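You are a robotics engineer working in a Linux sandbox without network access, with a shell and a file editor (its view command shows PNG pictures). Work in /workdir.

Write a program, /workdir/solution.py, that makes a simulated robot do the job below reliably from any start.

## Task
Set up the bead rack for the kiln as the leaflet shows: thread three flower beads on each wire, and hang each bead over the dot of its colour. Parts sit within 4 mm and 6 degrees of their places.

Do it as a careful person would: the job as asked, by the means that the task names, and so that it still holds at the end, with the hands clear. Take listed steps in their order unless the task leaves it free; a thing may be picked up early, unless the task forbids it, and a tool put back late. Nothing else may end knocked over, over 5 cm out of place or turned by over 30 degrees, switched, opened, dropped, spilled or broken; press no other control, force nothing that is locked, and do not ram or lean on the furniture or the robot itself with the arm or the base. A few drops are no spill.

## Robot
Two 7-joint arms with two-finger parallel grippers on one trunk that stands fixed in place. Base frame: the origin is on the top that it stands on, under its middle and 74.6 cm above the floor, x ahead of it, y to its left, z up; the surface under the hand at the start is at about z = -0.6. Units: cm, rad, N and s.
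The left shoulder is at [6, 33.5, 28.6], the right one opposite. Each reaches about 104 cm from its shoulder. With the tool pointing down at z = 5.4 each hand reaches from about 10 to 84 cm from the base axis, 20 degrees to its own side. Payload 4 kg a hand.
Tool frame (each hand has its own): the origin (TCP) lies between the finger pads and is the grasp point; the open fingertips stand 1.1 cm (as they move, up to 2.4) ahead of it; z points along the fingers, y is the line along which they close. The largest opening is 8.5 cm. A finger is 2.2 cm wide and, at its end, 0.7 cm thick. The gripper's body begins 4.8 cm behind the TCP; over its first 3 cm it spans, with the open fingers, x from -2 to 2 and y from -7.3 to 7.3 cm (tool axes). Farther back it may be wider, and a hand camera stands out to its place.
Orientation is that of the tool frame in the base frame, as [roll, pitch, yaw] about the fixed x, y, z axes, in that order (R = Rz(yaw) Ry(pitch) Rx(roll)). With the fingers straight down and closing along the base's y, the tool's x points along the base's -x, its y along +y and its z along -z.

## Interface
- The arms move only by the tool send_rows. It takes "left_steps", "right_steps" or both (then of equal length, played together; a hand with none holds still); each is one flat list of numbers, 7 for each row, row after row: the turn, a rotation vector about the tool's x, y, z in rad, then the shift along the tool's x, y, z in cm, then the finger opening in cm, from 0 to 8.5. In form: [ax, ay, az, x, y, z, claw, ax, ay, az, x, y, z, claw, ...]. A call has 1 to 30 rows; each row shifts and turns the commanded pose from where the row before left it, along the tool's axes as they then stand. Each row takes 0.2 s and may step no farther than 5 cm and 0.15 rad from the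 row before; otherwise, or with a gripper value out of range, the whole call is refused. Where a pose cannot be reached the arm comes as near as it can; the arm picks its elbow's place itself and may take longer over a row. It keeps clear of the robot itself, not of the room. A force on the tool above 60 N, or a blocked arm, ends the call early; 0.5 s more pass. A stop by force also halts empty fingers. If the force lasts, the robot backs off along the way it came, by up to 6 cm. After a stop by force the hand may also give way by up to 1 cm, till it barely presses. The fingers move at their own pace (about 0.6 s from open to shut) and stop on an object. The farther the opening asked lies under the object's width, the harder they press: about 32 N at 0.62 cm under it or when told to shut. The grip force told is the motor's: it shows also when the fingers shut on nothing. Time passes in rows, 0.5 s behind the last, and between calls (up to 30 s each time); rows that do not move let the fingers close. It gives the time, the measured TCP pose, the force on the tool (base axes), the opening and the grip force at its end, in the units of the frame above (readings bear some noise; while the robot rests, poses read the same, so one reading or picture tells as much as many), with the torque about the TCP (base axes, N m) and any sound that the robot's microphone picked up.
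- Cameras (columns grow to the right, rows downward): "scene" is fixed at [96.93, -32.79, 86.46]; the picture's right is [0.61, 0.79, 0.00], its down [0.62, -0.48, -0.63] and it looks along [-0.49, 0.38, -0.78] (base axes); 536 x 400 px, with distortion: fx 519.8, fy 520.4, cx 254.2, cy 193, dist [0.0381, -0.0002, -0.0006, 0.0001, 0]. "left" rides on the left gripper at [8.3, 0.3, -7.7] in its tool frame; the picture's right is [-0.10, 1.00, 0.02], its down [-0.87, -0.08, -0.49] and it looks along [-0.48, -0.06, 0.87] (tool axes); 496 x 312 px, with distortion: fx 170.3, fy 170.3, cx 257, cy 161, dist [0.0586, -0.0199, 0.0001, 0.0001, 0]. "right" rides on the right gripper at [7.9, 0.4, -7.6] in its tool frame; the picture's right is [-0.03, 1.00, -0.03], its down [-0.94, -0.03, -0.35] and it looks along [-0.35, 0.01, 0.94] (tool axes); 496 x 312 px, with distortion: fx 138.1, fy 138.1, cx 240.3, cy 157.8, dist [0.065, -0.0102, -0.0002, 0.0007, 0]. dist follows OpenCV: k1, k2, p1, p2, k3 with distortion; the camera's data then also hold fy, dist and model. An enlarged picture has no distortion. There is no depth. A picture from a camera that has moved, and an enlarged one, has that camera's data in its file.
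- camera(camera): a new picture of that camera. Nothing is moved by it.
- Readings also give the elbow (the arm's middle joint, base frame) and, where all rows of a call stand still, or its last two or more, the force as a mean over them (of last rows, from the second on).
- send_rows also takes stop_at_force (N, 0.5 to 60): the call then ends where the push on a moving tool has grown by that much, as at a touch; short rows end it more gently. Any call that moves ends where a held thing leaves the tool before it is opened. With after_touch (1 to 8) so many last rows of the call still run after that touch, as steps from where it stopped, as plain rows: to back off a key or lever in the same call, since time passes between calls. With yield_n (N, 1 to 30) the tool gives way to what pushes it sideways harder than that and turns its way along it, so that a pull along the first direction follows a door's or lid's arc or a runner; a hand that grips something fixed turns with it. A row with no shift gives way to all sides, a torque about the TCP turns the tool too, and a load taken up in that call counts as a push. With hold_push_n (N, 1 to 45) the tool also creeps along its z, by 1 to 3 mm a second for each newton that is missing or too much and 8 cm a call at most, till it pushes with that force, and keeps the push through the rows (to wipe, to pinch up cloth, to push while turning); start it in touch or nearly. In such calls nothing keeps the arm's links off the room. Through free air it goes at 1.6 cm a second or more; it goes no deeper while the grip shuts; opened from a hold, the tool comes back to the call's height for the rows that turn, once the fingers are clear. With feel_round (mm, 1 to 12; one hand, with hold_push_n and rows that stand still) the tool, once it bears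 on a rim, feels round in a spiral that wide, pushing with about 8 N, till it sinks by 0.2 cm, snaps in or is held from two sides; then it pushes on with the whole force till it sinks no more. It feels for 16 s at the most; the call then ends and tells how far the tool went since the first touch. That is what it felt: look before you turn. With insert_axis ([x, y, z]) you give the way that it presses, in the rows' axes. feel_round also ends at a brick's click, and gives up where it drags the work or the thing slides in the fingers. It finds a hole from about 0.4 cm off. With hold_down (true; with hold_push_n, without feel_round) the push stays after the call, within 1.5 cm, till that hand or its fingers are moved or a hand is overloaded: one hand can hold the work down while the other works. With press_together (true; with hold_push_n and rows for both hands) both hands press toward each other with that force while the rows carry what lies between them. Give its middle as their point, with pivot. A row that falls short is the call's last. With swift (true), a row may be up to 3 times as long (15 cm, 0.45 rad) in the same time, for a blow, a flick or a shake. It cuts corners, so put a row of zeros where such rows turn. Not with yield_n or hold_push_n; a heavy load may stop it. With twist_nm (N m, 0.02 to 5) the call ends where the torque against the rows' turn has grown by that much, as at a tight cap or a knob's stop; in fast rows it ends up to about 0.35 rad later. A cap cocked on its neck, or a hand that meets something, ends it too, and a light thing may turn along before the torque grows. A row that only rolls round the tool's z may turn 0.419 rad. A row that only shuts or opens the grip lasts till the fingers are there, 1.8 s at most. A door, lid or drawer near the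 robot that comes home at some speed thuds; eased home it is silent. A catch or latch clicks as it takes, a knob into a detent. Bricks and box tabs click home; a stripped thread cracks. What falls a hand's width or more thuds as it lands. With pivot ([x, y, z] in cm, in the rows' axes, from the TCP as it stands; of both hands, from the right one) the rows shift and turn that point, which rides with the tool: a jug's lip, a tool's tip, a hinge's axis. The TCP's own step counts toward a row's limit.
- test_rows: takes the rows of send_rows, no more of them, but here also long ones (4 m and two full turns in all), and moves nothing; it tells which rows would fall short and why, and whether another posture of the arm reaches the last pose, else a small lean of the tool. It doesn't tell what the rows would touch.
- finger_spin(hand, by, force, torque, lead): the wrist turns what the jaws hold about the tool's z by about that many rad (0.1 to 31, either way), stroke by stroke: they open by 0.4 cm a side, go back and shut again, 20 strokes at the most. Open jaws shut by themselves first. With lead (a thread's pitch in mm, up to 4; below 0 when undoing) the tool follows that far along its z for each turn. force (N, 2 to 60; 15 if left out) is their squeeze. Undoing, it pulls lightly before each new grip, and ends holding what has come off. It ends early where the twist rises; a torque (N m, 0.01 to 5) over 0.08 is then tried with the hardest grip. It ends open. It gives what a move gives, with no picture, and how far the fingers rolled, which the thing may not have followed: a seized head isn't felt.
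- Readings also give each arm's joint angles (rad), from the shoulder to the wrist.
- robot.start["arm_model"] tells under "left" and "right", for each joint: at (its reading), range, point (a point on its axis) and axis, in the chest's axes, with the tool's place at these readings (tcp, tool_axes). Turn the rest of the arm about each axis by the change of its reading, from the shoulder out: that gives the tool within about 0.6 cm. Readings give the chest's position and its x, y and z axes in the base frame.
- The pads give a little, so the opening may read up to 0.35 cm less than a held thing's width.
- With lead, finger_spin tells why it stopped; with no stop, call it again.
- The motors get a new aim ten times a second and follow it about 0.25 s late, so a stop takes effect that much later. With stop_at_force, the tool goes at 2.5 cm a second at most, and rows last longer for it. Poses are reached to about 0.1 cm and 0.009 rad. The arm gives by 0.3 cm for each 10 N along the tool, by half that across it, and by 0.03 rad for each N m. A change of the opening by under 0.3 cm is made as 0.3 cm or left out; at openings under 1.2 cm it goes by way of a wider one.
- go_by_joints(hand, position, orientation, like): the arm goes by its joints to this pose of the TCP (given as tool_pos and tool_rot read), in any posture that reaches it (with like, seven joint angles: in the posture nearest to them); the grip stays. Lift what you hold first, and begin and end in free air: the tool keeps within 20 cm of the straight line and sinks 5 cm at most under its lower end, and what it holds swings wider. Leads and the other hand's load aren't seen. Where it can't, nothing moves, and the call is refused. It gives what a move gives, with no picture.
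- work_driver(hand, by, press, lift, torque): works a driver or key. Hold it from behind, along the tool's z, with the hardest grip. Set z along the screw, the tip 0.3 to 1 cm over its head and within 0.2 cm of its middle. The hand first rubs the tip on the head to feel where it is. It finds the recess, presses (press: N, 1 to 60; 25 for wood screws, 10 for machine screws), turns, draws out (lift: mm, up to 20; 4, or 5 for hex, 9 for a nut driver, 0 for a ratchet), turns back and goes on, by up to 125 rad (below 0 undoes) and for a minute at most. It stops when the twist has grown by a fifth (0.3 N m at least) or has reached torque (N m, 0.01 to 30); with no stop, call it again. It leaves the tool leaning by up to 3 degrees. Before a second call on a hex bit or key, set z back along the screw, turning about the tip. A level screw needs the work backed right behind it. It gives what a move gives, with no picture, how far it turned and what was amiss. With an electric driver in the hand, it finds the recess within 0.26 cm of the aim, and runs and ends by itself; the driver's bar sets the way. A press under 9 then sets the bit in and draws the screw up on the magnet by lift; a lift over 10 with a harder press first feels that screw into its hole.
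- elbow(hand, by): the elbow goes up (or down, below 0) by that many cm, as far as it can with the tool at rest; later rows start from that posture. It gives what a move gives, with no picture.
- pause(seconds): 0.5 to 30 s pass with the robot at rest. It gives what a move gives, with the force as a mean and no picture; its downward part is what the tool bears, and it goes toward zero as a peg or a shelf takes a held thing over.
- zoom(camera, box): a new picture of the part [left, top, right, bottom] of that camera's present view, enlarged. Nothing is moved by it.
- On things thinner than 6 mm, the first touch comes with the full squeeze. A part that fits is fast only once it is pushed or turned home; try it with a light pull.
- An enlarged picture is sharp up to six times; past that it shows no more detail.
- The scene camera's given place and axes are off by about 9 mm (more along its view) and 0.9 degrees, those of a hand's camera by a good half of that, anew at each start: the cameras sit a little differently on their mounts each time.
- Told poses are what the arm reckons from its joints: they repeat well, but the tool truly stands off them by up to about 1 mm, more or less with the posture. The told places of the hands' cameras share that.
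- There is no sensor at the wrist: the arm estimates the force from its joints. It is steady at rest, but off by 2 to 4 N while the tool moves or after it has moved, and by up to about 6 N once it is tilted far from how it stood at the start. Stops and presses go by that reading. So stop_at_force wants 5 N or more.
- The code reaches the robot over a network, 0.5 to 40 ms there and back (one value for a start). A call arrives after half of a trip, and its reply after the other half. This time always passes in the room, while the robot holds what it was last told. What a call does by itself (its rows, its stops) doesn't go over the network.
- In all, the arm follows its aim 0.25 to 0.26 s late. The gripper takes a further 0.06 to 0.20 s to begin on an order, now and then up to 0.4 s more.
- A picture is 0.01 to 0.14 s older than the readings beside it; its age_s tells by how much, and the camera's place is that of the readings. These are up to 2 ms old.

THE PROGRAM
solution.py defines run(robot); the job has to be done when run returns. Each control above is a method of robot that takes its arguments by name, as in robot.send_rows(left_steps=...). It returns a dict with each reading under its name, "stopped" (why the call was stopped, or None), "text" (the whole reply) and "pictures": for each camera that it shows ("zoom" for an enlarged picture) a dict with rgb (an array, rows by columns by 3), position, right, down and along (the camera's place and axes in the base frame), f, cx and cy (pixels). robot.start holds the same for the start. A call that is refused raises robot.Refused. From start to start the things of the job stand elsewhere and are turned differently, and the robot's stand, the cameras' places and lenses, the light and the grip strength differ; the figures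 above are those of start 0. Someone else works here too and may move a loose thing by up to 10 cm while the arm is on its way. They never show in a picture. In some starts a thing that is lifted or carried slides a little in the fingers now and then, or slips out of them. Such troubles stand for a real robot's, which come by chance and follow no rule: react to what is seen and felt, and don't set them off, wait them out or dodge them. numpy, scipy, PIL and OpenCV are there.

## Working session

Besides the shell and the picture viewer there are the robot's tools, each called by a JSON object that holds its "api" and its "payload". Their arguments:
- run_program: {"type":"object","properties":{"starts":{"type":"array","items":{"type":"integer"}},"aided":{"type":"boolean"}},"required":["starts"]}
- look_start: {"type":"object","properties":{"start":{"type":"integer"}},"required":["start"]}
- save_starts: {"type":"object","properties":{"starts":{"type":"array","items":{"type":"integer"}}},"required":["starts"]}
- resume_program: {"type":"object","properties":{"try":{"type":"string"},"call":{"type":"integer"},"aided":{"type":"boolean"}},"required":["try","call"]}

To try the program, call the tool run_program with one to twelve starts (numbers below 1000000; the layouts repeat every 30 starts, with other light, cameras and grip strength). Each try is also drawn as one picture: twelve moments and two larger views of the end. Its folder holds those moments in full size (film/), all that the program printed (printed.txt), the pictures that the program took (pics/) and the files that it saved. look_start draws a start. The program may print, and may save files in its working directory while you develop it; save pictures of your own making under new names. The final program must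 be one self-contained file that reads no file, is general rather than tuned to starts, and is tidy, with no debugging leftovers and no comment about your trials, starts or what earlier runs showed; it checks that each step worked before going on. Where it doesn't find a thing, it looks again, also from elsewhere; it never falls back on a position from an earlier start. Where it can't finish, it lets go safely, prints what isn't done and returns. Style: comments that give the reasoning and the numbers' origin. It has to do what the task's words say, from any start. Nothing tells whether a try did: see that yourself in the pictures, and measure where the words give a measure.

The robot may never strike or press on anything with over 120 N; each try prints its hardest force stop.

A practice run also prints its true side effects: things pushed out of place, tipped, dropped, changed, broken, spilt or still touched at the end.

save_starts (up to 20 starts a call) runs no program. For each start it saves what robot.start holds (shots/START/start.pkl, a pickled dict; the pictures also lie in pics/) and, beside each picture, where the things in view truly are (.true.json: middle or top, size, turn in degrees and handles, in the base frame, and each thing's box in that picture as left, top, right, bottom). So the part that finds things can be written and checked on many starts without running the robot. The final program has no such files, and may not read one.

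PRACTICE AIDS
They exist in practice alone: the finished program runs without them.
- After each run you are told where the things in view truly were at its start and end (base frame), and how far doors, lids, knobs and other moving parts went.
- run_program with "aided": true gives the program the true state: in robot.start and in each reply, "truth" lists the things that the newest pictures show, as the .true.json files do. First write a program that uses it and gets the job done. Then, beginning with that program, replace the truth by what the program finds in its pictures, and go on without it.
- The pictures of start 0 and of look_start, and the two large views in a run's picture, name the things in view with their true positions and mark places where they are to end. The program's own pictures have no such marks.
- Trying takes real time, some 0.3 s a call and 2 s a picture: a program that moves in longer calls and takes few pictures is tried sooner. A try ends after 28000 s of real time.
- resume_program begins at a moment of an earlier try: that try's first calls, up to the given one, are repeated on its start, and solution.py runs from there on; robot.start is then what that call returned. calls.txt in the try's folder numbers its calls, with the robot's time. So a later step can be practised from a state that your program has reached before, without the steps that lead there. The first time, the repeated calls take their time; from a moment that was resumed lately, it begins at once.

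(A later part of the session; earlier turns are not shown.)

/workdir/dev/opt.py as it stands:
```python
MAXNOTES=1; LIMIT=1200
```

```bash
cd /workdir && cat dev/fake.py dev/why.py dev/rec.py dev/build.py dev/ed.py dev/show.py dev/pv.py dev/data.py; ls runs
```

```text
"""Kinematic stand-in: checks planning on saved layouts. fake.py [-v] [-s SEED] [-p SLIPPROB] starts..."""
import sys,os,pickle,time,traceback
os.environ['OMP_NUM_THREADS']='1'; os.environ['OPENBLAS_NUM_THREADS']='1'
sys.path.insert(0,'/workdir/dev'); os.chdir('/workdir')
import lib
from lib import *
from lay import things
np.set_printoptions(precision=2,suppress=True,linewidth=200)
V='-v' in sys.argv
def stack():
    st=[x.name for x in traceback.extract_stack()[:-2]]
    return '>'.join(x for x in st[len(st)-st[::-1].index('run'):] if x not in('persist','send','make_row','string_row','follow','send_rows'))
def full(i):
    import glob
    for d in sorted(glob.glob(f'runs/*_start{i}'))[::-1]:
        L=pickle.load(open(d+'/log.pkl','rb')); T=things(i)
        for e in L['log'][:50]:
            for t in e.get('truth',[]):
                if 'centre' in t and not any(t['name']==o['name'] and np.linalg.norm(np.subtract(t['centre'],o['centre']))<1 for o in T): T.append(t)
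        if any('foot' in t['name'] for t in T): return T
class Fake:
    class Refused(Exception): pass
    def __init__(s,i,seed=0,slip=0):
        s.i=i; s.rng=np.random.default_rng(seed*100+i); s.slip=slip
        s.start=pickle.load(open(f'shots/{i}/start.pkl','rb')); s.R={k:v for k,v in s.start.items() if k!='pictures'}
        s.H={n:Hand(s,n,s.R) for n in('left','right')}; s.t=0; s.n=0; s.warn={}; s.near=(99,'')
        T=things(i); T=full(i) or T; foot=sorted([t for t in T if 'rack' in t['name'] and 'leaf' not in t['name']],key=lambda t:t['size'][0])[0]; bd='board' in foot['name']; sc=foot['size'][0]/(84 if bd else 21)
        s.rack=Rack([*foot['centre'][:2],foot['foot_top_z'][0]],np.radians(foot['yaw']),sc); s.P=[]; s.cups=[]
        if bd: s.rack.origin=s.rack.at(0,-2.5,1.2)
        cols=list(s.rng.permutation(COLOURS*3))
        for t in T:
            c=np.array(t['centre'],float); a=np.radians(t['yaw'])
            if 'plate' in t['name']: s.P.append(Plate('wood',sc,c,frame(level(a+np.pi/2))))
            elif 'wire' in t['name']: s.P.append(Wire('steel',sc,c,frame(level(a))))
            elif 'flower' in t['name']:
                l=s.rack.local(c)[:2]-BOARD_MIDDLE; k=np.argmax(abs(l)-BOARD_HALF); out=np.sign(l[k])*[s.rack.u,s.rack.v][k]; tl=np.radians(t['tilt'])
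                if t['foot_top_z'][1]-t['foot_top_z'][0]>2.5: tl=np.pi/2-tl if tl<0.6 else tl
                s.P.append(Bead(str(cols.pop()),sc,c,frame(np.cos(tl)*UP+np.sin(tl)*out)))
            elif 'rack' not in t['name'] and 'leaf' not in t['name']:
                s.cups.append(c+block(*[(-x/2,x/2) for x in t['size']],step=1)@turn(a*UP).T*[.85,.85,1])
        for g in(-8,-4,0):
            c=s.rack.at(27,g,1.75)
            if not any(isinstance(p,Wire) and np.linalg.norm(p.centre-c)<2 for p in s.P): s.P.append(Wire('steel',sc,c,frame(-s.rack.u))); s.note('made wire')
        for u in(-14,-26,-20):
            c=s.rack.at(u,-4,3.3); pl=[p for p in s.P if isinstance(p,Plate)]
            if len(pl)<2 and all(np.linalg.norm(p.centre-c)>6 for p in pl): s.P.append(Plate('wood',sc,c,frame(s.rack.v))); s.note('made plate')
        while cols: s.P.append(Bead(str(cols.pop()),sc,s.rack.at(-12+6*len(cols),14.5,.7),frame(UP)))
        for p in s.P: p.by=None; p.on=None
    def note(s,k): s.warn[k]=s.warn.get(k,0)+1
    def ik(s,h,q,pos,axes):
        lo,hi=h.model['range'].T
        for _ in range(4):
            tcp,ta,pts,ja=h.links(q); J=np.hstack([np.cross(ja,tcp-pts)/100,ja]).T; m=np.r_[(pos-tcp)/100,rotation(axes@ta.T)]
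            if np.linalg.norm(m)<3e-4: break
            q=np.clip(q+J.T@np.linalg.solve(J@J.T+1e-5*np.eye(6),m),lo,hi)
        return q,np.linalg.norm(m)<0.01,pts
    def put(s,h,pos,axes,q):
        s.R[h.name+'_tool_pos']=pos; s.R[h.name+'_tool_rot']=Rotation.from_matrix(axes).as_euler('xyz'); s.R[h.name+'_joint angles']=q
        for p in s.P:
            if p.by is h: p.centre=pos+axes@p.loc[0]; p.axes=axes@p.loc[1]
        for p in s.P:
            if p.on and not p.by: p.centre=p.on.centre+p.x*p.on.axis-0.2*UP; p.axes=p.on.axes
    def reply(s,text='',stopped=None): s.n+=1; return dict(s.R,text=text,stopped=stopped,time=s.t)
    def test_rows(s,**kw): return s.send_rows(test=True,**kw)
    def send_rows(s,test=False,stop_at_force=None,**kw):
        if s.t>4000: raise KeyboardInterrupt
        n='left' if 'left_steps' in kw else 'right'; h=s.H[n]; o=s.H['left' if n=='right' else 'right']; pos,axes,q=h.pos,h.axes,h.joints; stopped=None; text=''
        rows=np.reshape(kw[n+'_steps'],(-1,7)); assert len(rows)<=30
        for r in rows:
            if not test: assert np.linalg.norm(r[:3])<=.15 and np.linalg.norm(r[3:6])<=5,r
            pos=pos+axes@r[3:6]; axes=axes@turn(r[:3]); q,ok,pts=s.ik(h,q,pos,axes)
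            if not ok: text='would fall short' if test else 'out of reach'; break
            if test: continue
            s.t+=0.2; s.put(h,pos,axes,q); s.fingers(h,r[6]); held=[p for p in s.P if p.by is h]
            B=hand_boxes(h.opening,h.opening)
            def gap(P):
                l=((P-pos)@axes)[:,None]; return np.maximum(B[:,0]-l,l-B[:,1]).max(2).min()
            for p in s.P:
                if p.by is not h and not(p.by and isinstance(p,Wire) and 'thread' in stack()) and not(p.on and p.on.by is h) and np.linalg.norm(p.centre-pos)<22 and gap(p.body())<-0.12: s.note('hit %s %s'%(p.name,stack()))
            for c in s.cups:
                if np.linalg.norm(c.mean(0)-pos)<25 and gap(c)<0.5: s.note('CUP '+stack())
            if np.linalg.norm(o.pos-pos)<40:
                g=gap(o.pos+np.vstack([block(*b.T,step=2.5) for b in hand_boxes(o.opening,o.opening)])@o.axes.T)
                if g<s.near[0]: s.near=(float(round(g,1)),stack(),round(s.t))
            if abs(pts[:,1]).max()>54: s.note('wide '+stack())
            if held and stop_at_force and isinstance(held[0],Plate) and abs(s.rack.local(held[0].centre)[0])<10 and s.rack.local(held[0].centre)[2]<FOOT_TOP+3.3: stopped='force'; break
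            if held and not held[0].on and s.rack.local(held[0].centre)[2]>6 and s.rng.random()<s.slip:
                s.drop(held[0]); s.R[n+'_opening']=r[6]; stopped='the held thing left the tool'; s.note('slip '+held[0].name); break
        if not test:
            s.t+=.5
            if V: _print('%.0f'%s.t,n[0],stack(),len(rows),h.pos,'o%.1f'%h.opening,h.joints,text)
        return s.reply(text,stopped)
    def floor(s,c): return Bench.floor(type('B',(),dict(board=s.rack,rack=s.rack)),c)
    def drop(s,p):
        p.by=None; c=p.centre+s.rng.normal(size=3)*1.5; sc=p.scale; a=s.rng.uniform(0,7)
        if isinstance(p,Bead): p.on=None; p.axes=frame(UP); c[2]=s.floor(c)+.7*sc
        if isinstance(p,Plate): p.axes=frame(level(bearing(p.axis)+s.rng.normal()*.2))@turn([s.rng.choice([-1,1])*np.pi/2,0,0]); p.centre=c; c[2]=s.floor(p.body()).max()+.7*sc
        if isinstance(p,Wire):
            p.axes=frame(level(bearing(p.axis)+s.rng.normal()*.3)); p.centre=c; c[2]=s.floor(p.body()).max()+(1.2 if any(b.on is p for b in s.P) else .19)*sc
        p.centre=c
    def fingers(s,h,ask):
        held=[p for p in s.P if p.by is h]; key=h.name+'_opening'
        if held and ask<=h.opening: return
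        if held:
            p=held[0]; p.by=None
            if getattr(p,'also',None) not in(None,h): p.by=p.also; p.loc=(p.centre-p.by.pos)@p.by.axes,p.by.axes.T@p.axes; p.also=None
            elif isinstance(p,Bead):
                w=[w for w in s.P if isinstance(w,Wire) and w.carries(p)]
                if w:
                    w=w[0]; p.x=w.along(p)
                    if w.by: sg=np.sign(w.axis[2]); p.x=(w.by.pos-w.centre)@w.axis+sg*(1.1+(sum(b.on is w for b in s.P)+.5)*1.4*p.scale)
                    p.on=w
                else: p.axes=frame(UP); p.centre[2]=s.floor(p.centre)+.7*p.scale
        elif ask<h.opening-.05:
            for p in s.P:
                l=(p.body()-h.pos)@h.axes; k=(abs(l[:,0])<1.15)&(l[:,2]<fingertip(1))&(l[:,2]>-2)&(abs(l[:,1])<h.opening/2+.1)
                if k.sum()>3 and ask<np.ptp(l[k,1])+.05:
                    ask={Bead:2.8*p.scale,Wire:.36}.get(type(p),np.ptp(l[k,1]))
                    if p.by: p.also=h
                    else: p.by=h; p.loc=(p.centre-h.pos)@h.axes,h.axes.T@p.axes
                    break
        s.R[key]=ask
    def go_by_joints(s,hand,position,orientation,like):
        h=s.H[hand]; q=np.array(like); p0,a0,_,_=h.links(q); pos,axes=h.pos,h.axes
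        for k in np.linspace(0,1,20): q,ok,_=s.ik(h,q,p0+k*(pos-p0),turn(k*rotation(axes@a0.T))@a0)
        s.put(h,pos,axes,q); s.t+=3; return s.reply()
    def elbow(s,hand,by):
        h=s.H[hand]; q=h.joints
        for _ in range(4): q=h.nearer(q,h.pos,h.axes,True)[0]
        s.put(h,h.pos,h.axes,q); s.t+=1.2; return s.reply()
    def zoom(s,camera,box):
        L=s.start['pictures'][camera]; eye,ax=s.H[camera].told() if camera in s.H else told_pose(L); k=L['rgb'].shape[1]/(box[2]-box[0])/8
        return dict(s.reply(),pictures=dict(zoom=dict(rgb=L['rgb'][::8,::8],position=eye,right=ax[:,0],down=ax[:,1],along=ax[:,2],f=L['f']*k,cx=(L['cx']-box[0])*k,cy=(L['cy']-box[1])*k)))
def fitted(g,pics,pal,shifts,turns=()):
    S=np.reshape(shifts,(-1,3)); best=g.posed(g.centre); d0=9e9
    for p in F.P:
        if isinstance(g,type(p)) and p.stuff==g.stuff and all(q.shows(p.body()).mean()>.2 for q in pics):
            d=p.centre-g.centre; k=np.clip(np.linalg.lstsq(S.T,d,rcond=None)[0],-1,1)
            if np.linalg.norm(k@S-d)<.5 and np.linalg.norm(d)<d0:
                d0=np.linalg.norm(d); ax=p.axis*np.sign(p.axis@g.axis+1e-9); A=turn(swing(g.axis,ax))@g.axes if len(turns) else g.axes
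                if isinstance(p,Plate):
                    if p.axes[:,2]@g.axes[:,2]<.5: continue
                    A=frame(ax,p.axes[:,2])
                best=g.posed(g.centre+k@S,A); best.match=.9-np.linalg.norm(k@S-d)
    return best
def spotter(cls):
    def f(pics,pal,board,rack): return [p.posed(p.centre+[.2,.1,0]) for p in F.P if isinstance(p,cls) and not p.by and F.rack.local(p.centre)[2]<(6 if cls is Plate else 4) and any(q.shows(p.body()).all() for q in pics)]
    return f
def calibrate(s):
    s.board=s.rack=F.rack; s.palette=type('P',(),dict(pattern=[['pink','yellow','blue'],['yellow','blue','pink'],['blue','pink','yellow']])); s.park(s.left); s.park(s.right)
    global JOB; JOB=s
Part.fitted=fitted; Bench.calibrate=calibrate; Bench.check_foot=lambda s,*a:None
lib.spot_beads,lib.spot_plates,lib.spot_wires=map(spotter,(Bead,Plate,Wire))
_print=print
def say(*a):
    m=' '.join(a); F.said.append(m)
    if 'Setback' in m:
        tb=[x.name for x in traceback.extract_tb(sys.exc_info()[2])]; F.said[-1]=m[9:50]+'@'+'>'.join(tb[2:])
    if V: _print('***',F.said[-1])
    if len(F.said)>MAXN: raise KeyboardInterrupt
lib.print=say; MAXN=3
def one(i,seed=0,slip=0):
    global F
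    F=Fake(i,seed,slip); F.said=[]; t=time.process_time()
    try: lib.run(F)
    except KeyboardInterrupt: pass
    except Exception: F.said.append(''.join(traceback.format_exc().splitlines(True)[-6:]))
    said=[]
    for m in F.said:
        if m not in said: said.append(m)
    return '%d t=%.0f cpu=%.0f near=%s %s %s'%(i,F.t,time.process_time()-t,F.near if F.near[0]<2.5 else F.near[0],' | '.join(said).replace('The rack is set up.','OK'),F.warn or '')
if __name__=='__main__':
    A=[a for a in sys.argv[1:] if a!='-v']; o={}
    while A and A[0] in('-s','-p','-n'): o[A[0]]=float(A[1]); A=A[2:]
    MAXN=o.get('-n',3); S=[(int(a),int(o.get('-s',0)),o.get('-p',0)) for a in (A or range(30))]
    if len(S)==1: _print(one(*S[0]))
    else:
        from multiprocessing import Pool
        with Pool(2) as P:
            for r in [P.apply_async(one,a) for a in S]: _print(r.get(),flush=True)
# why.py START [nth NoWay] [seed slip]: reasons for a NoWay in the stand-in
import sys; sys.path.insert(0,'dev')
import fake; from fake import *
og=Bench.go; A=[a for a in sys.argv[1:] if a!='-v']; want=A[1] if len(A)>1 else ''
def go(s,hand,options,hover=0.0,boxes=None,ignoring=(),*a,**k):
    try: return og(s,hand,options,hover,boxes,ignoring,*a,**k)
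    except NoWay:
        st='>'.join(x.name for x in traceback.extract_stack()[3:])
        if want not in st: raise
        pts=s.obstacles(hand,ignoring); B=hand_boxes(hand.asked,hand.asked) if boxes is None else boxes
        O=sorted(options,key=lambda o:o[0]); R=[o for o in O if hand.reaches(*o[1:])]; C=[o for o in R if s.clearance(B,*o[1:],pts)>.1]
        print(st,hand.name,hand.pos,hand.joints,'options',len(O),'reach',len(R),'clear',len(C),'first',O and (O[0][1],s.board.local(O[0][1])))
        for c,pos,axes in (C or R or O)[:: max(1,len(C or R or O)//4)][:4]:
            q=hand.joints; path=hand.path([(np.r_[hand.pos[:2],max(14,hand.pos[2])],hand.axes),(np.r_[pos[:2],max(14,pos[2])],axes),(pos,axes)]); Q=[]
            for p,a in path: q,ok,P=fake.F.ik(hand,q,p,a); Q.append(q)
            l=((pts-pos)@axes)[:,None]; g=np.maximum(B[:,0]-l,l-B[:,1]).max(2); i,j=np.unravel_index(g.argmin(),g.shape)
            print('  ',pos,'z',axes[:,2],'hd %.1f'%bearing(axes[:,0]),'gap %.1f'%s.clearance(B,pos,axes,pts),'box',j,s.board.local(pts[i]),'qmax',np.abs(Q).max(0),ok,hand.rehearse(path)[1])
            cf=hand.can_follow; got=[]
            hand.can_follow=lambda p:(got.append((hand.rehearse(p)[1],cf(p))),False)[1]; s.route(hand,pos+hover*UP,axes,pts,[(pos,axes)]); del hand.can_follow; print('      rehearse,test',np.array(got,int).tolist())
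        raise KeyboardInterrupt
Bench.go=go
print(one(int(A[0]),*map(eval,A[2:])))
import pickle, time, traceback, sys as _sys
class Rec:
    def __init__(s,robot):
        s._r=robot; s.start=robot.start; s.Refused=robot.Refused; s.log=[]; s.tag=''; s.t=0; s.fits=[]; s.notes=[]
    def __getattr__(s,name):
        f=getattr(s._r,name)
        def call(**kw):
            if s.t>LIMIT: raise KeyboardInterrupt('dev time limit')
            t0=time.time(); r=f(**kw); e={k:v for k,v in r.items() if k not in('pictures',)}
            if name=='zoom':
                e['pic']={k:v for k,v in r['pictures']['zoom'].items() if k!='rgb'}
                e['corr']=_sys._getframe(1).f_locals['self'].correction.copy() if 'self' in _sys._getframe(1).f_locals else None
            e['real']=time.time()-t0; e['call']=name; e['kw']=kw; e['tag']=s.tag; e['stack']=_stack(); s.t=r.get('time',s.t); e['t']=s.t
            s.log.append(e)
            return r
        return call
def _stack():
    st=[x.name for x in traceback.extract_stack()[:-2]]
    return st[len(st)-st[::-1].index('run'):]
LIMIT=globals().get('LIMIT',2500)
_pi=Picture.__init__
def _init(s,*a): _pi(s,*a); s.i=len(REC.log)
Picture.__init__=_init
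_fit=Part.fitted
def _pk(p): return (type(p).__name__,p.stuff,p.scale,p.centre.copy(),p.axes.copy(),p.match)
def _fitted(s,pics,pal,shifts,turns=()):
    f=_fit(s,pics,pal,shifts,turns); REC.fits.append(dict(i=len(REC.log),t=REC.t,pics=[p.i for p in pics],a=_pk(s),b=_pk(f),shifts=shifts,turns=turns,stack=_stack())); return f
Part.fitted=_fitted
_ji=Job.__init__
def _jinit(s,r):
    global JOB
    JOB=s; _ji(s,r)
Job.__init__=_jinit
_print=print
def print(*a,**k):
    REC.notes.append((len(REC.log),REC.t,' '.join(map(str,a)))); _print('[%d t=%.0f]'%(len(REC.log),REC.t),*a,**k)
    if len(REC.notes)>globals().get('MAXNOTES',12): raise KeyboardInterrupt('too many setbacks')
_run=run
def run(robot):
    global REC
    REC=rec=Rec(robot); t=time.time()
    try: _run(rec)
    except KeyboardInterrupt as e: _print(e)
    except Exception: _print(''.join(traceback.format_exc().splitlines(True)[-7:]))
    finally:
        st=dict(robot.start); st['pictures']={c:dict(p,rgb=np.zeros_like(p['rgb'][:,:,:1])) for c,p in st.get('pictures',{}).items()}
        J=JOB; ex=dict(corr={c.name:c.correction for c in(J.left,J.right,J.scene)},fits=rec.fits,notes=rec.notes,parts=[_pk(p) for p in J.parts],pal=J.palette and J.palette.__dict__)
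        if J.rack: ex['rack']=(J.rack.origin,J.rack.angle,J.rack.scale); ex['board']=(J.board.origin,J.board.angle,J.board.scale)
        try: ex['end']=robot.camera(camera='scene').get('truth')
        except Exception: pass
        pickle.dump({'start':st,'log':rec.log,'extra':ex},open('log.pkl','wb'))
        _print('real %.0f s cpu %.0f s'%(time.time()-t,time.process_time()))
import sys,glob
# build.py -> final program ; build.py lib -> dev/lib.py only ; build.py dev [extra.py] -> with recorder
src='\n\n'.join(open(f).read().rstrip()+'\n' for f in sorted(glob.glob('/workdir/src/*.py')))
open('/workdir/dev/lib.py','w').write(src)
if sys.argv[1:2]==['dev']:
    for f in sys.argv[2:]: src+='\n\n'+open(f).read()
    src+='\n\n'+open('/workdir/dev/rec.py').read()
if sys.argv[1:2]!=['lib']: open('/workdir/solution.py','w').write(src)
def sub(f,*prs):
    import glob
    f=glob.glob('/workdir/src/'+f+'*')[0]; s=open(f).read()
    for a,b in zip(prs[::2],prs[1::2]):
        if isinstance(a,tuple):
            assert s.count(a[0])==1,(s.count(a[0]),a[0]); i=s.index(a[0]); j=s.index(a[1],i+1) if a[1] else len(s); s=s[:i]+b+s[j:]; continue
        assert s.count(a)==1,(s.count(a),a)
        s=s.replace(a,b)
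    open(f,'w').write(s)
# show.py RUN [from] [to] : list calls ; 
import sys
from data import *
np.set_printoptions(precision=2,suppress=True,linewidth=200)
def rn(a):
    g=sorted(glob.glob('/workdir/runs/*'+('start'+a if a.isdigit() and len(a)!=3 or (a.isdigit() and a[0]!='0') else a+'*')))
    return Run(os.path.basename(g[-1]))
def line(e):
    kw=e['kw']; h='left' if 'left_steps' in kw or kw.get('hand')=='left' or kw.get('camera')=='left' else 'right'
    s='%d %.1f %s %s'%(e['i'],e['t'],h[0],'>'.join(x for x in e['stack'] if x not in('persist','send','call','make_row','string_row')))
    if e['call'] in('send_rows','go_by_joints','pause'):
        s+=' n%d'%(len(kw.get(h+'_steps',[]))//7)+' %s o%.2f F%s'%(np.array(e[h+'_tool_pos']),e[h+'_opening'],np.array(e[h+'_ft_force']).round(0))
        if e.get('stopped'): s+=' STOP '+str(e['stopped'])[:30]
    return s
if __name__=='__main__':
    r=rn(sys.argv[1]); a=int(sys.argv[2]) if len(sys.argv)>2 else 0; b=int(sys.argv[3]) if len(sys.argv)>3 else 10**6
    if a<0: a+=len(r.log)
    print(r.name,'rack',r.rack and (r.rack.origin,round(r.rack.angle,3),round(r.rack.scale,3)))
    for e in r.log:
        if a<=e['i']<=b:
            if e['call']!='test_rows': print(line(e))
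            for f in r.extra['fits']:
                if f['i']==e['i']: print('      fit',f['b'][0],f['b'][1],f['a'][3],'->',f['b'][3],'ax',f['b'][4][:,0],'m%.2f'%f['b'][5],f['pics'])
            for n in r.extra['notes']:
                if n[0]==e['i']: print('  ***',n[2])
# pv.py RUN cols i j k ... : pictures with the fits that used them overlaid
import sys
from show import *
r=rn(sys.argv[1]); ims=[]; L=[]
for a in sys.argv[3:]:
    raw=a.endswith('r'); i=int(a.rstrip('r')); p=r.pic(r.log[i-1]); im=bgr(p); lab=str(i)
    if not raw:
      for f in r.extra['fits']:
        if i in f['pics']:
            b=f['b']; part=globals()[b[0]](*b[1:5]); overlay(p,part,im); lab+=' %s%.2f'%(b[1][0],b[5])
    ims.append(im); L.append(lab)
mont(ims,int(sys.argv[2]),labels=L)
import sys,pickle,glob,json,os,numpy as np,cv2
sys.path.insert(0,'/workdir/dev')
from lib import *
from mont import mont
class Run:
    def __init__(s,name):
        s.name=name; d=s.dir='/workdir/runs/'+name; P=pickle.load(open(d+'/log.pkl','rb')); s.start=P['start']; s.log=P['log']; s.extra=P['extra'] or {}
        s.rack=Rack(*s.extra['rack']) if 'rack' in s.extra else None
        fs=sorted(glob.glob(d+'/pics/*_zoom.png'),key=lambda f:int(os.path.basename(f).split('_')[0])); s.z=[e for e in s.log if e['call']=='zoom']
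        for i,e in enumerate(s.log): e['i']=i+1
        for e,f in zip(s.z[::-1],fs[::-1]): e['file']=f
    def pic(s,e):
        c=e['corr'] if np.any(e['corr']) else s.extra.get('corr',{}).get(e['kw']['camera'],e['corr'])
        p=Picture(dict(e['pic'],rgb=cv2.imread(e['file'])[:,:,::-1].copy()),c); p.e=e; return p
    def tagged(s,tag): return [s.pic(e) for e in s.z if (e['tag']==tag if isinstance(e['tag'],str) else tag in e['tag']['name'])]
def runs(pat='01[01]_*'):
    return [r for r in (Run(os.path.basename(d)) for d in sorted(glob.glob('/workdir/runs/'+pat))) if r.rack]
def bgr(p): return p.rgb[:,:,::-1].copy()

def palette(r):
    f=r.dir+'/pal.pkl'
    if not os.path.exists('/tmp/pal_'+r.name):
        top=r.rack.at(0,0,FOOT_TOP); H={}
        for p in r.tagged('cal')[:12]:
            for k,s in find_dots(p,top,12,0.05,5)[1].items(): H.setdefault(k,[]).append(s[4:])
        pickle.dump(np.array([np.median(H[k],0) for k in range(9)]),open('/tmp/pal_'+r.name,'wb'))
    return Palette(pickle.load(open('/tmp/pal_'+r.name,'rb')))
def facing(p,X,half=2.2,step=0.042):
    d=unit(X-p.eye); a=unit(np.cross(p.axes[:,1],d)); b=np.cross(d,a); return sheet(X,a,b,half,half,step)
def colour_of(pal,p,X):
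    T=p.sample(p.tones,facing(p,X,0.9)); return min(COLOURS,key=lambda c:np.percentile(pal.unlike(T,c),30))
def overlay(p,part,im=None,col=(0,255,0),k=1):
    im=cv2.resize(bgr(p),None,fx=k,fy=k) if im is None else im
    a,b,w=part.probes(((p.eye-part.centre)@part.axes/part.scale)[None,None],0.001)
    for q in p.project(part.at(a.reshape(-1,3))): cv2.circle(im,tuple(np.clip(((q+.5)*k-.5)*16,-1e5,1e5).astype(int).tolist()),14,col,-1,cv2.LINE_AA,4)
    return im
def beadcases():
    for r in runs():
        pal=palette(r); ps=r.tagged('flower')
        for X in sorted({tuple(p.e['tag']['centre']) for p in ps}):
            pp=[p for p in ps if tuple(p.e['tag']['centre'])==X]; yield r,pal,pp,pp[0].e['tag'],np.array(X),colour_of(pal,pp[0],np.array(X))
003_start5
004_start5
005_start4
006_start4
007_start4
008_start4
009_start4
010_start0
010_start2
010_start7
011_start12
011_start13
011_start16
011_start17
011_start18
011_start19
011_start22
011_start23
011_start25
011_start28
012_start4
013_start4
014_start0
014_start4
015_start4
016_start0
016_start4
```

```bash
cd /workdir && echo "MAXNOTES=2; LIMIT=1200" > dev/opt.py && python3 dev/build.py dev dev/opt.py && timeout 300 python3 dev/fake.py 1 4
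```

```text
1 t=525 cpu=12 near=4.4 OK 
4 t=530 cpu=12 near=2.7 OK 
```

{"api": "run_program", "payload": {"starts": [1,4,9,10], "aided": true}}

```text
start 1: the program ran to its end; ended at 111 s after 114 calls; force stops 0; side effects: none; picture: runs/017_start1/film.png
truly, at the start (base frame, cm): notched end plate middle [43.7, -10.5, 3.3], turned -109.0 degrees; notched end plate middle [44.2, -17.4, 3.3], turned -90.0 degrees; bead wire middle [42.6, 32.7, 1.9], turned -92.0 degrees; flower bead middle [60.6, -28.4, 0.9], turned -142.0 degrees; flower bead middle [58.4, 44.0, 0.9], turned -85.0 degrees; flower bead middle [64.6, -5.7, 0.9], turned 153.0 degrees; bead wire middle [46.3, 32.5, 1.9], turned -92.0 degrees; flower bead middle [46.9, 45.7, 0.9], turned 6.0 degrees; flower bead middle [37.1, -21.2, 0.9], turned -19.0 degrees; flower bead middle [67.2, 13.3, -0.2], turned 70.0 degrees; bead wire middle [50.1, 32.4, 1.9], turned -92.0 degrees; flower bead middle [45.3, -35.9, -0.2], turned -76.0 degrees; flower bead middle [51.1, -27.3, 0.9], turned -3.0 degrees; flower bead middle [38.8, 30.3, 0.9], turned -101.0 degrees; bead rack foot middle [49.0, 7.0, 1.4], turned 88.0 degrees; bead rack leaflet middle [22.6, 2.7, 12.4], turned 89.0 degrees
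truly, at the end (base frame, cm): notched end plate middle [49.3, 14.5, 4.8], turned -93.0 degrees; notched end plate middle [44.0, -14.8, 0.9], turned -91.0 degrees; bead wire middle [42.6, 32.7, 1.9], turned -92.0 degrees; flower bead middle [60.6, -28.4, 0.9], turned -142.0 degrees; flower bead middle [58.4, 44.0, 0.9], turned -85.0 degrees; flower bead middle [64.6, -5.7, 0.9], turned 153.0 degrees; bead wire middle [46.3, 32.5, 1.9], turned -92.0 degrees; flower bead middle [46.9, 45.7, 0.9], turned 6.0 degrees; flower bead middle [37.1, -21.2, 0.9], turned -19.0 degrees; flower bead middle [67.2, 13.3, -0.2], turned 70.0 degrees; bead wire middle [50.1, 32.4, 1.9], turned -92.0 degrees; flower bead middle [45.3, -35.9, -0.2], turned -76.0 degrees; flower bead middle [51.1, -27.3, 0.9], turned -3.0 degrees; flower bead middle [38.8, 30.3, 0.9], turned -101.0 degrees; bead rack leaflet middle [22.6, 2.7, 12.4], turned 89.0 degrees; grog cup middle [59.9, 55.9, 3.6], turned -62.0 degrees
[95 t=95] Setback: a part slipped out of the right hand.
[109 t=108] Setback: the right hand finds no way to where it is needed.
[113 t=111] Setback: the right hand finds no way to where it is needed.
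too many setbacks
real 109 s cpu 14 s

start 4: the program ran to its end; ended at 722 s after 724 calls; force stops 0; side effects: none; picture: runs/017_start4/film.png
truly, at the start (base frame, cm): notched end plate middle [43.6, -14.3, 3.5], turned 72.0 degrees; notched end plate middle [45.1, -22.2, 3.5], turned -107.0 degrees; bead wire middle [41.8, 25.8, 2.1], turned -92.0 degrees; flower bead middle [36.7, -28.4, 1.1], turned 149.0 degrees; flower bead middle [35.4, 23.2, -0.1], turned -102.0 degrees; flower bead middle [47.0, -39.4, 1.1], turned -147.0 degrees; bead wire middle [45.6, 25.7, 2.1], turned -92.0 degrees; flower bead middle [63.5, 15.4, 1.1], turned -23.0 degrees; flower bead middle [49.2, -33.6, 1.1], turned -173.0 degrees; flower bead middle [63.7, 24.6, 1.1], turned -73.0 degrees; bead wire middle [49.5, 25.6, 2.1], turned -92.0 degrees; flower bead middle [60.9, -25.5, 1.1], turned -75.0 degrees; flower bead middle [61.2, 6.6, 1.1], turned 93.0 degrees; flower bead middle [61.8, -19.4, 1.1], turned 45.0 degrees; bead rack foot middle [48.6, -0.2, 1.6], turned 88.0 degrees; bead rack board middle [51.0, -0.3, 1.1], turned 88.0 degrees
truly, at the end (base frame, cm): notched end plate middle [48.9, 7.5, 5.1], turned 88.0 degrees; notched end plate middle [48.4, -7.9, 5.1], turned -92.0 degrees; bead wire middle [53.4, -0.4, 7.3], turned -92.0 degrees; flower bead middle [43.9, -4.3, 7.1], turned 178.0 degrees; flower bead middle [53.5, 3.8, 7.1], turned 178.0 degrees; flower bead middle [53.3, -4.7, 7.1], turned 178.0 degrees; bead wire middle [48.6, -0.2, 7.3], turned -92.0 degrees; flower bead middle [48.5, -4.6, 7.1], turned -2.0 degrees; flower bead middle [48.6, -0.1, 7.1], turned 178.0 degrees; flower bead middle [53.4, -0.4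, 7.1], turned -2.0 degrees; bead wire middle [44.0, -0.1, 7.3], turned -92.0 degrees; flower bead middle [44.1, 4.3, 7.1], turned 178.0 degrees; flower bead middle [48.7, 4.2, 7.1], turned 178.0 degrees; flower bead middle [43.9, -0.1, 7.1], turned -2.0 degrees; grog cup middle [22.1, -42.3, 3.8], turned -71.0 degrees
[723 t=722] The rack is set up.
real 1032 s cpu 36 s

start 9: the program ran to its end; ended at 632 s after 622 calls; force stops 0; side effects: none; picture: runs/017_start9/film.png
truly, at the start (base frame, cm): notched end plate middle [45.5, -11.7, 3.2], turned -102.0 degrees; notched end plate middle [44.7, -20.7, 3.2], turned -72.0 degrees; bead wire middle [37.2, 29.3, 1.8], turned -86.0 degrees; flower bead middle [61.2, -7.9, 0.8], turned 9.0 degrees; flower bead middle [49.0, 43.2, 0.8], turned 71.0 degrees; flower bead middle [62.2, 0.2, 0.8], turned 100.0 degrees; bead wire middle [41.0, 29.6, 1.8], turned -86.0 degrees; flower bead middle [59.1, 32.6, 0.8], turned -136.0 degrees; flower bead middle [47.0, -40.5, -0.3], turned -94.0 degrees; flower bead middle [49.2, 27.8, 0.8], turned -168.0 degrees; bead wire middle [44.7, 29.9, 1.8], turned -86.0 degrees; flower bead middle [62.9, -32.4, 0.8], turned 90.0 degrees; flower bead middle [59.5, -43.1, -0.3], turned 78.0 degrees; flower bead middle [47.0, -31.5, 0.8], turned -9.0 degrees; bead rack foot middle [46.4, 4.6, 1.4], turned 94.0 degrees; bead rack board middle [48.8, 4.8, 0.8], turned 94.0 degrees
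truly, at the end (base frame, cm): notched end plate middle [45.9, 12.1, 4.7], turned -86.0 degrees; notched end plate middle [47.0, -2.8, 4.7], turned -86.0 degrees; bead wire middle [51.2, 5.0, 6.9], turned -86.0 degrees; flower bead middle [42.1, 0.1, 6.7], turned -176.0 degrees; flower bead middle [50.9, 9.0, 6.7], turned 4.0 degrees; flower bead middle [41.4, 8.6, 6.7], turned -176.0 degrees; bead wire middle [46.5, 4.6, 6.9], turned -86.0 degrees; flower bead middle [46.9, 0.3, 6.7], turned -176.0 degrees; flower bead middle [51.4, 0.6, 6.7], turned -176.0 degrees; flower bead middle [51.2, 5.0, 6.7], turned -176.0 degrees; bead wire middle [41.7, 4.3, 6.9], turned -86.0 degrees; flower bead middle [46.5, 4.7, 6.7], turned 4.0 degrees; flower bead middle [46.2, 8.6, 6.7], turned 4.0 degrees; flower bead middle [41.7, 4.3, 6.7], turned 4.0 degrees; glaze jar middle [52.0, -52.7, 4.0], turned 168.0 degrees; glaze jar middle [65.9, -59.6, 4.0], turned -10.0 degrees
[621 t=632] The rack is set up.
real 981 s cpu 26 s

start 10: the program ran to its end; ended at 458 s after 433 calls; force stops 0; side effects: br wire1 is still touched; br wire2 is still touched; br bead32 is still touched; picture: runs/017_start10/film.png
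truly, at the start (base frame, cm): notched end plate middle [46.4, -6.4, 3.6], turned -88.0 degrees; notched end plate middle [46.8, -14.6, 3.6], turned 87.0 degrees; bead wire middle [42.2, 34.2, 2.1], turned 89.0 degrees; flower bead middle [52.9, -19.0, 1.1], turned 8.0 degrees; flower bead middle [68.4, 44.6, -0.1], turned -92.0 degrees; flower bead middle [63.9, 25.0, 1.1], turned 157.0 degrees; bead wire middle [46.0, 34.1, 2.1], turned 90.0 degrees; flower bead middle [41.4, 33.6, 1.1], turned 158.0 degrees; flower bead middle [43.7, -34.6, -0.1], turned -109.0 degrees; flower bead middle [40.8, 20.9, 1.1], turned -93.0 degrees; bead wire middle [49.9, 34.1, 2.1], turned -91.0 degrees; flower bead middle [66.9, -28.4, 0.6], turned -157.0 degrees; flower bead middle [54.8, -35.1, -0.1], turned -7.0 degrees; flower bead middle [65.1, -6.6, 1.1], turned -172.0 degrees; bead rack leaflet middle [24.0, 19.0, 12.5], turned 89.0 degrees; grog cup middle [40.9, -52.7, 3.8], turned 28.0 degrees
truly, at the end (base frame, cm): notched end plate middle [49.7, 15.8, 5.1], turned -90.0 degrees; notched end plate middle [49.5, 0.2, 5.1], turned 89.0 degrees; bead wire middle [56.4, -12.1, 2.0], turned -14.0 degrees; flower bead middle [68.4, 44.6, -0.1], turned -92.0 degrees; flower bead middle [59.7, 17.7, 13.0], turned 32.0 degrees; bead wire middle [59.6, 17.9, 13.1], turned -89.0 degrees; flower bead middle [56.0, -11.2, 1.1], turned 52.0 degrees; flower bead middle [44.8, 12.6, 7.1], turned 179.0 degrees; flower bead middle [40.8, 20.9, 1.1], turned -93.0 degrees; bead wire middle [44.7, 8.2, 7.4], turned 89.0 degrees; flower bead middle [67.0, -28.4, 0.6], turned -158.0 degrees; flower bead middle [59.6, 18.4, 11.8], turned -111.0 degrees; flower bead middle [44.7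, 8.2, 7.1], turned 179.0 degrees; bead rack board middle [52.0, 8.0, 1.1], turned 89.0 degrees; bead rack foot middle [49.6, 8.0, 1.7], turned 89.0 degrees; bead rack leaflet middle [24.0, 19.0, 12.5], turned 89.0 degrees
[311 t=324] Setback: a bead is not where it was.
[415 t=447] Setback: the fingers met something beside a bead.
[432 t=458] Setback: the fingers met something beside a bead.
too many setbacks
real 607 s cpu 27 s
```

```bash
cd /workdir && cd dev && python3 show.py 1 86 96 && python3 show.py 10 225 315 | cut -c1-190
```

```text
017_start1 rack (array([48.97,  6.99,  0.27]), np.float64(1.528), np.float64(0.941))
86 88.3 r seat_plate>inspect>look>go>follow n4 [47.18  6.38 13.97] o2.56 F[-0. -0. -0.]
87 88.3 r seat_plate>inspect>look>look
      fit Plate wood [49.34 14.53  4.87] -> [49.27 14.49  4.79] ax [ 1.   -0.04 -0.  ] m0.99 [84, 87]
89 90.7 r seat_plate>take>go>follow n8 [ 44.3  -17.34  10.49] o2.56 F[ 0. -0.  1.]
90 90.7 r seat_plate>take>look
      fit Plate wood [ 44.19 -17.32   3.33] -> [ 44.14 -17.33   3.33] ax [-1.  0. -0.] m0.98 [90]
91 91.4 r seat_plate>take>settle>follow n1 [ 44.11 -17.31   9.48] o2.56 F[-1. -1.  2.]
92 93.0 r seat_plate>take>feel n5 [ 44.13 -17.26   7.06] o2.56 F[-1. -0.  0.]
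93 94.1 r seat_plate>take>grip n1 [ 44.13 -17.29   7.07] o1.31 F[-0. -0.  6.]
95 95.2 r seat_plate>lower_plate>go>follow n9 [ 44.17 -17.1   17.9 ] o0.00 F[-1. -1. -1.] STOP stopped in row 4 (right hand):
  *** Setback: a part slipped out of the right hand.
96 96.1 r recover>grip n1 [ 44.17 -17.09  17.89] o0.99 F[-1. -2. -1.]
017_start10 rack (array([49.55,  8.04,  0.42]), np.float64(1.561), np.float64(0.966))
225 218.6 r take>grip n1 [65.06 -6.59  3.43] o2.77 F[-2.  2. -1.]
227 222.9 r thread>go>follow n19 [60.12  9.92 26.65] o2.77 F[-1.  0. -2.]
228 222.9 r thread>look
      fit Tip steel [59.72 17.82 13.04] -> [59.72 18.01 12.79] ax [ 0.01 -0.51  0.86] m1.00 [228]
      fit Bead yellow [60.11 11.11 24.64] -> [60.06 11.21 24.7 ] ax [ 0.02 -0.51  0.86] m0.88 [228]
229 223.9 r thread>settle>follow n1 [59.94 10.97 24.47] o2.77 F[-2.  1. -3.]
230 227.5 r thread>feel n15 [59.82 13.89 19.52] o2.77 F[-0.  0. -1.]
231 228.4 r thread>grip n1 [59.81 13.9  19.51] o3.95 F[-0. -0. -1.]
232 229.3 r thread>move_by>follow n2 [59.92  9.76 26.47] o3.95 F[-0.  1. -2.]
233 229.3 l thread>look
      fit Bead yellow [59.72 17.88 12.93] -> [59.64 17.82 12.99] ax [ 0.01 -0.48  0.88] m0.94 [233]
235 232.3 r take>go>follow n11 [ 52.84 -18.93   6.39] o3.64 F[-1.  0.  0.]
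236 232.3 r take>look
      fit Bead pink [ 52.86 -19.03   1.1 ] -> [ 52.88 -19.01   1.1 ] ax [0. 0. 1.] m0.91 [236]
237 233.1 r take>settle>follow n1 [ 52.93 -19.03   5.49] o3.64 F[-3.  2. -1.]
238 234.8 r take>feel n6 [ 52.84 -18.92   3.  ] o3.64 F[-2.  0. -1.]
239 235.8 r take>grip n1 [ 52.85 -18.92   2.99] o2.69 F[-2.  0. -1.]
241 238.7 r thread>go>follow n12 [59.83 10.19 26.16] o2.69 F[-0.  1. -1.]
242 238.7 r thread>look
      fit Tip steel [59.73 17.82 13.05] -> [59.72 18.06 12.81] ax [ 0.01 -0.52  0.86] m1.00 [242]
      fit Bead pink [59.81 11.14 24.52] -> [59.8  11.23 24.57] ax [ 0.01 -0.5   0.86] m0.84 [242]
243 239.7 r thread>settle>follow n1 [59.92 11.24 23.98] o2.69 F[-1.  1. -1.]
244 243.2 r thread>feel n15 [59.79 14.22 19.12] o2.69 F[-1.  1. -2.]
245 244.2 r thread>grip n1 [59.79 14.22 19.13] o3.89 F[-0.  1. -2.]
246 245.8 r thread>move_by>follow n2 [59.92 10.18 25.99] o3.89 F[-0. -1. -2.]
247 245.8 l thread>look
      fit Bead pink [59.74 17.2  14.11] -> [59.72 17.19 14.18] ax [ 0.01 -0.49  0.87] m0.95 [247]
249 249.3 r hang_wire>go>park>follow n14 [ 43.88 -40.05  31.01] o3.89 F[-1.  1. -1.]
251 252.3 l hang_wire>go>follow n12 [44.79 11.46 12.7 ] o0.36 F[-0.  2.  0.]
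252 252.3 l hang_wire>check_foot>look
253 253.1 l hang_wire>settle>follow n1 [44.72 11.31 10.67] o0.36 F[-0.  2. -0.]
254 254.6 l hang_wire>feel n5 [44.79 11.34  9.14] o0.36 F[ 1. -0. -0.]
255 255.5 l hang_wire>release>grip n1 [44.78 11.35  9.17] o1.40 F[-0.  1.  0.]
256 256.2 l hang_wire>release>move_by>follow n1 [44.71 11.36 12.71] o1.40 F[ 0.  0. -2.]
258 259.7 l space_row>measure_row>look>go>follow n13 [35.81  8.36 13.88] o1.40 F[ 1.  1. -1.]
259 259.7 l space_row>measure_row>look>look
      fit Wire steel [44.72  8.09  7.36] -> [44.67  8.2   7.36] ax [-0.01 -1.    0.  ] m0.76 [259]
      fit Bead blue [44.68  9.55  7.16] -> [44.66  9.57  7.16] ax [-0.01 -1.    0.  ] m0.85 [259]
      fit Bead yellow [44.67  8.2   7.16] -> [44.6   8.15  7.16] ax [-0.01 -1.    0.  ] m0.96 [259]
      fit Bead pink [44.65  6.85  7.16] -> [44.57  6.75  7.16] ax [-0.01 -1.    0.  ] m0.86 [259]
261 263.5 l space_row>slide>go>follow n13 [44.66  5.89 11.49] o3.39 F[-0.  1.  0.]
262 265.2 l space_row>slide>feel n6 [44.57  5.91  8.94] o3.39 F[-1.  1. -0.]
263 266.1 l space_row>slide>grip n1 [44.58  5.9   8.93] o2.80 F[-0.  1. -0.]
264 266.9 l space_row>slide>move_by>follow n1 [44.59  5.89  9.13] o2.80 F[ 0.  2. -1.]
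265 268.4 l space_row>slide>feel n5 [44.51  3.9   9.09] o2.80 F[0. 2. 0.]
266 269.1 l space_row>slide>move_by>follow n1 [44.5   3.91  9.06] o2.80 F[ 0.  2. -1.]
267 270.2 l space_row>slide>grip n1 [44.49  3.91  9.06] o3.39 F[ 0.  2. -0.]
268 271.7 l space_row>slide>move_by>follow n1 [44.47  3.85 12.48] o3.39 F[ 1. -0. -0.]
270 275.6 l space_row>measure_row>look>go>follow n13 [53.69  7.89 13.96] o3.39 F[0. 1. 0.]
271 275.6 l space_row>measure_row>look>look
      fit Wire steel [44.72  8.09  7.36] -> [44.66  8.24  7.36] ax [-0.01 -1.    0.  ] m0.78 [271]
      fit Bead blue [44.68  9.57  7.16] -> [44.63  9.71  7.16] ax [-0.01 -1.    0.  ] m0.85 [271]
      fit Bead yellow [44.66  8.15  7.16] -> [44.69  8.25  7.16] ax [-0.01 -1.    0.  ] m0.92 [271]
      fit Bead pink [44.64  6.75  7.16] -> [44.66  4.89  7.16] ax [-0.01 -1.    0.  ] m0.74 [271]
273 279.1 l space_row>slide>go>follow n13 [44.65 10.55 11.47] o3.39 F[0. 0. 0.]
274 280.6 l space_row>slide>feel n5 [44.62 10.52  8.9 ] o3.39 F[1. 2. 1.]
275 281.5 l space_row>slide>grip n1 [44.62 10.52  8.88] o2.69 F[1. 2. 1.]
276 282.2 l space_row>slide>move_by>follow n1 [44.63 10.52  9.11] o2.69 F[ 0.  0. -0.]
277 283.6 l space_row>slide>feel n4 [44.66 12.54  9.18] o2.69 F[ 1. -1. -1.]
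278 284.3 l space_row>slide>move_by>follow n1 [44.69 12.53  9.07] o2.69 F[ 1.  1. -0.]
279 285.7 l space_row>slide>grip n1 [44.69 12.53  9.07] o3.39 F[ 1.  1. -0.]
280 286.4 l space_row>slide>move_by>follow n1 [44.68 12.51 12.59] o3.39 F[ 0.  2. -2.]
282 289.6 l space_row>measure_row>look>go>follow n13 [53.62  7.79 13.83] o3.39 F[-1.  2. -0.]
283 289.6 l space_row>measure_row>look>look
      fit Wire steel [44.72  8.09  7.36] -> [44.68  8.27  7.36] ax [-0.01 -1.    0.  ] m0.78 [283]
      fit Bead blue [44.7   9.71  7.16] -> [44.73 11.64  7.16] ax [-0.01 -1.    0.  ] m0.66 [283]
      fit Bead yellow [44.68  8.25  7.16] -> [44.7   8.24  7.16] ax [-0.01 -1.    0.  ] m0.91 [283]
      fit Bead pink [44.64  4.89  7.16] -> [44.66  4.89  7.16] ax [-0.01 -1.    0.  ] m0.69 [283]
285 293.0 l space_row>slide>go>follow n13 [44.69 11.66 11.55] o3.39 F[ 2.  1. -1.]
286 294.7 l space_row>slide>feel n6 [44.72 11.66  8.94] o3.39 F[-0.  1.  2.]
287 295.8 l space_row>slide>grip n1 [44.74 11.66  8.93] o2.69 F[-0.  1.  2.]
288 296.6 l space_row>slide>move_by>follow n1 [44.74 11.64  9.18] o2.69 F[1. 0. 1.]
289 297.7 l space_row>slide>feel n3 [44.72 12.71  9.19] o2.69 F[ 0. -0. -0.]
290 298.4 l space_row>slide>move_by>follow n1 [44.76 12.75  9.06] o2.69 F[ 1.  0. -0.]
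291 299.4 l space_row>slide>grip n1 [44.76 12.75  9.07] o3.39 F[1. 0. 0.]
292 300.1 l space_row>slide>move_by>follow n1 [44.68 12.71 12.59] o3.39 F[ 0.  1. -2.]
294 303.3 l space_row>measure_row>look>go>follow n13 [35.87  8.36 13.92] o3.39 F[ 1.  1. -1.]
295 303.3 l space_row>measure_row>look>look
      fit Wire steel [44.72  8.09  7.36] -> [44.65  8.24  7.36] ax [-0.01 -1.    0.  ] m0.71 [295]
      fit Bead blue [44.69 11.64  7.16] -> [44.71 12.68  7.16] ax [-0.01 -1.    0.  ] m0.54 [295]
      fit Bead yellow [44.65  8.24  7.16] -> [44.59  8.18  7.16] ax [-0.01 -1.    0.  ] m0.95 [295]
      fit Bead pink [44.62  4.89  7.16] -> [44.55  4.74  7.16] ax [-0.01 -1.    0.  ] m0.78 [295]
297 306.6 l space_row>slide>go>follow n13 [44.59  4.84 11.39] o3.39 F[1. 2. 0.]
298 307.4 l space_row>slide>settle>follow n1 [44.54  4.69 11.51] o3.39 F[ 0.  2. -1.]
299 309.1 l space_row>slide>feel n6 [44.61  4.76  9.02] o3.39 F[ 1. -1.  1.]
300 310.0 l space_row>slide>grip n1 [44.62  4.75  9.04] o2.69 F[ 1. -1.  1.]
301 310.8 l space_row>slide>move_by>follow n1 [44.64  4.75  9.25] o2.69 F[ 1.  0. -1.]
302 311.9 l space_row>slide>feel n3 [44.62  3.65  9.19] o2.69 F[ 0.  2. -0.]
303 312.6 l space_row>slide>move_by>follow n1 [44.62  3.67  9.18] o2.69 F[ 0.  2. -0.]
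304 314.0 l space_row>slide>grip n1 [44.65  3.65  9.15] o3.39 F[ 0.  2. -0.]
305 314.9 l space_row>slide>move_by>follow n1 [44.65  3.63 12.63] o3.39 F[ 1.  1. -0.]
307 318.1 l space_row>measure_row>look>go>follow n13 [35.8   8.4  13.94] o3.39 F[2. 1. 0.]
308 318.1 l space_row>measure_row>look>look
      fit Wire steel [44.72  8.09  7.36] -> [44.65  8.21  7.36] ax [-0.01 -1.    0.  ] m0.74 [308]
      fit Bead blue [44.69 12.68  7.16] -> [44.68 12.68  7.16] ax [-0.01 -1.    0.  ] m0.54 [308]
      fit Bead yellow [44.65  8.18  7.16] -> [44.65  8.18  7.16] ax [-0.01 -1.    0.  ] m0.96 [308]
      fit Bead pink [44.61  4.74  7.16] -> [44.48  3.57  7.16] ax [-0.01 -1.    0.  ] m0.72 [308]
310 324.1 l make_handy>take>go>follow n22 [63.97 24.92  6.43] o3.67 F[-0.  1.  0.]
311 324.1 l make_handy>take>look
      fit Bead blue [63.83 25.04  1.1 ] -> [64.44 25.81  1.1 ] ax [0. 0. 1.] m0.10 [311]
  *** Setback: a bead is not where it was.
312 325.8 r recover>grip n1 [ 43.91 -39.98  31.01] o4.87 F[-2.  1. -1.]
313 326.6 r recover>move_by>follow n1 [ 43.91 -39.98  31.  ] o4.87 F[-2.  0. -1.]
314 327.5 l recover>grip n1 [63.94 24.94  6.43] o4.68 F[-0.  1. -0.]
315 329.0 l recover>move_by>follow n1 [63.97 24.97  9.87] o4.68 F[1. 2. 0.]
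```

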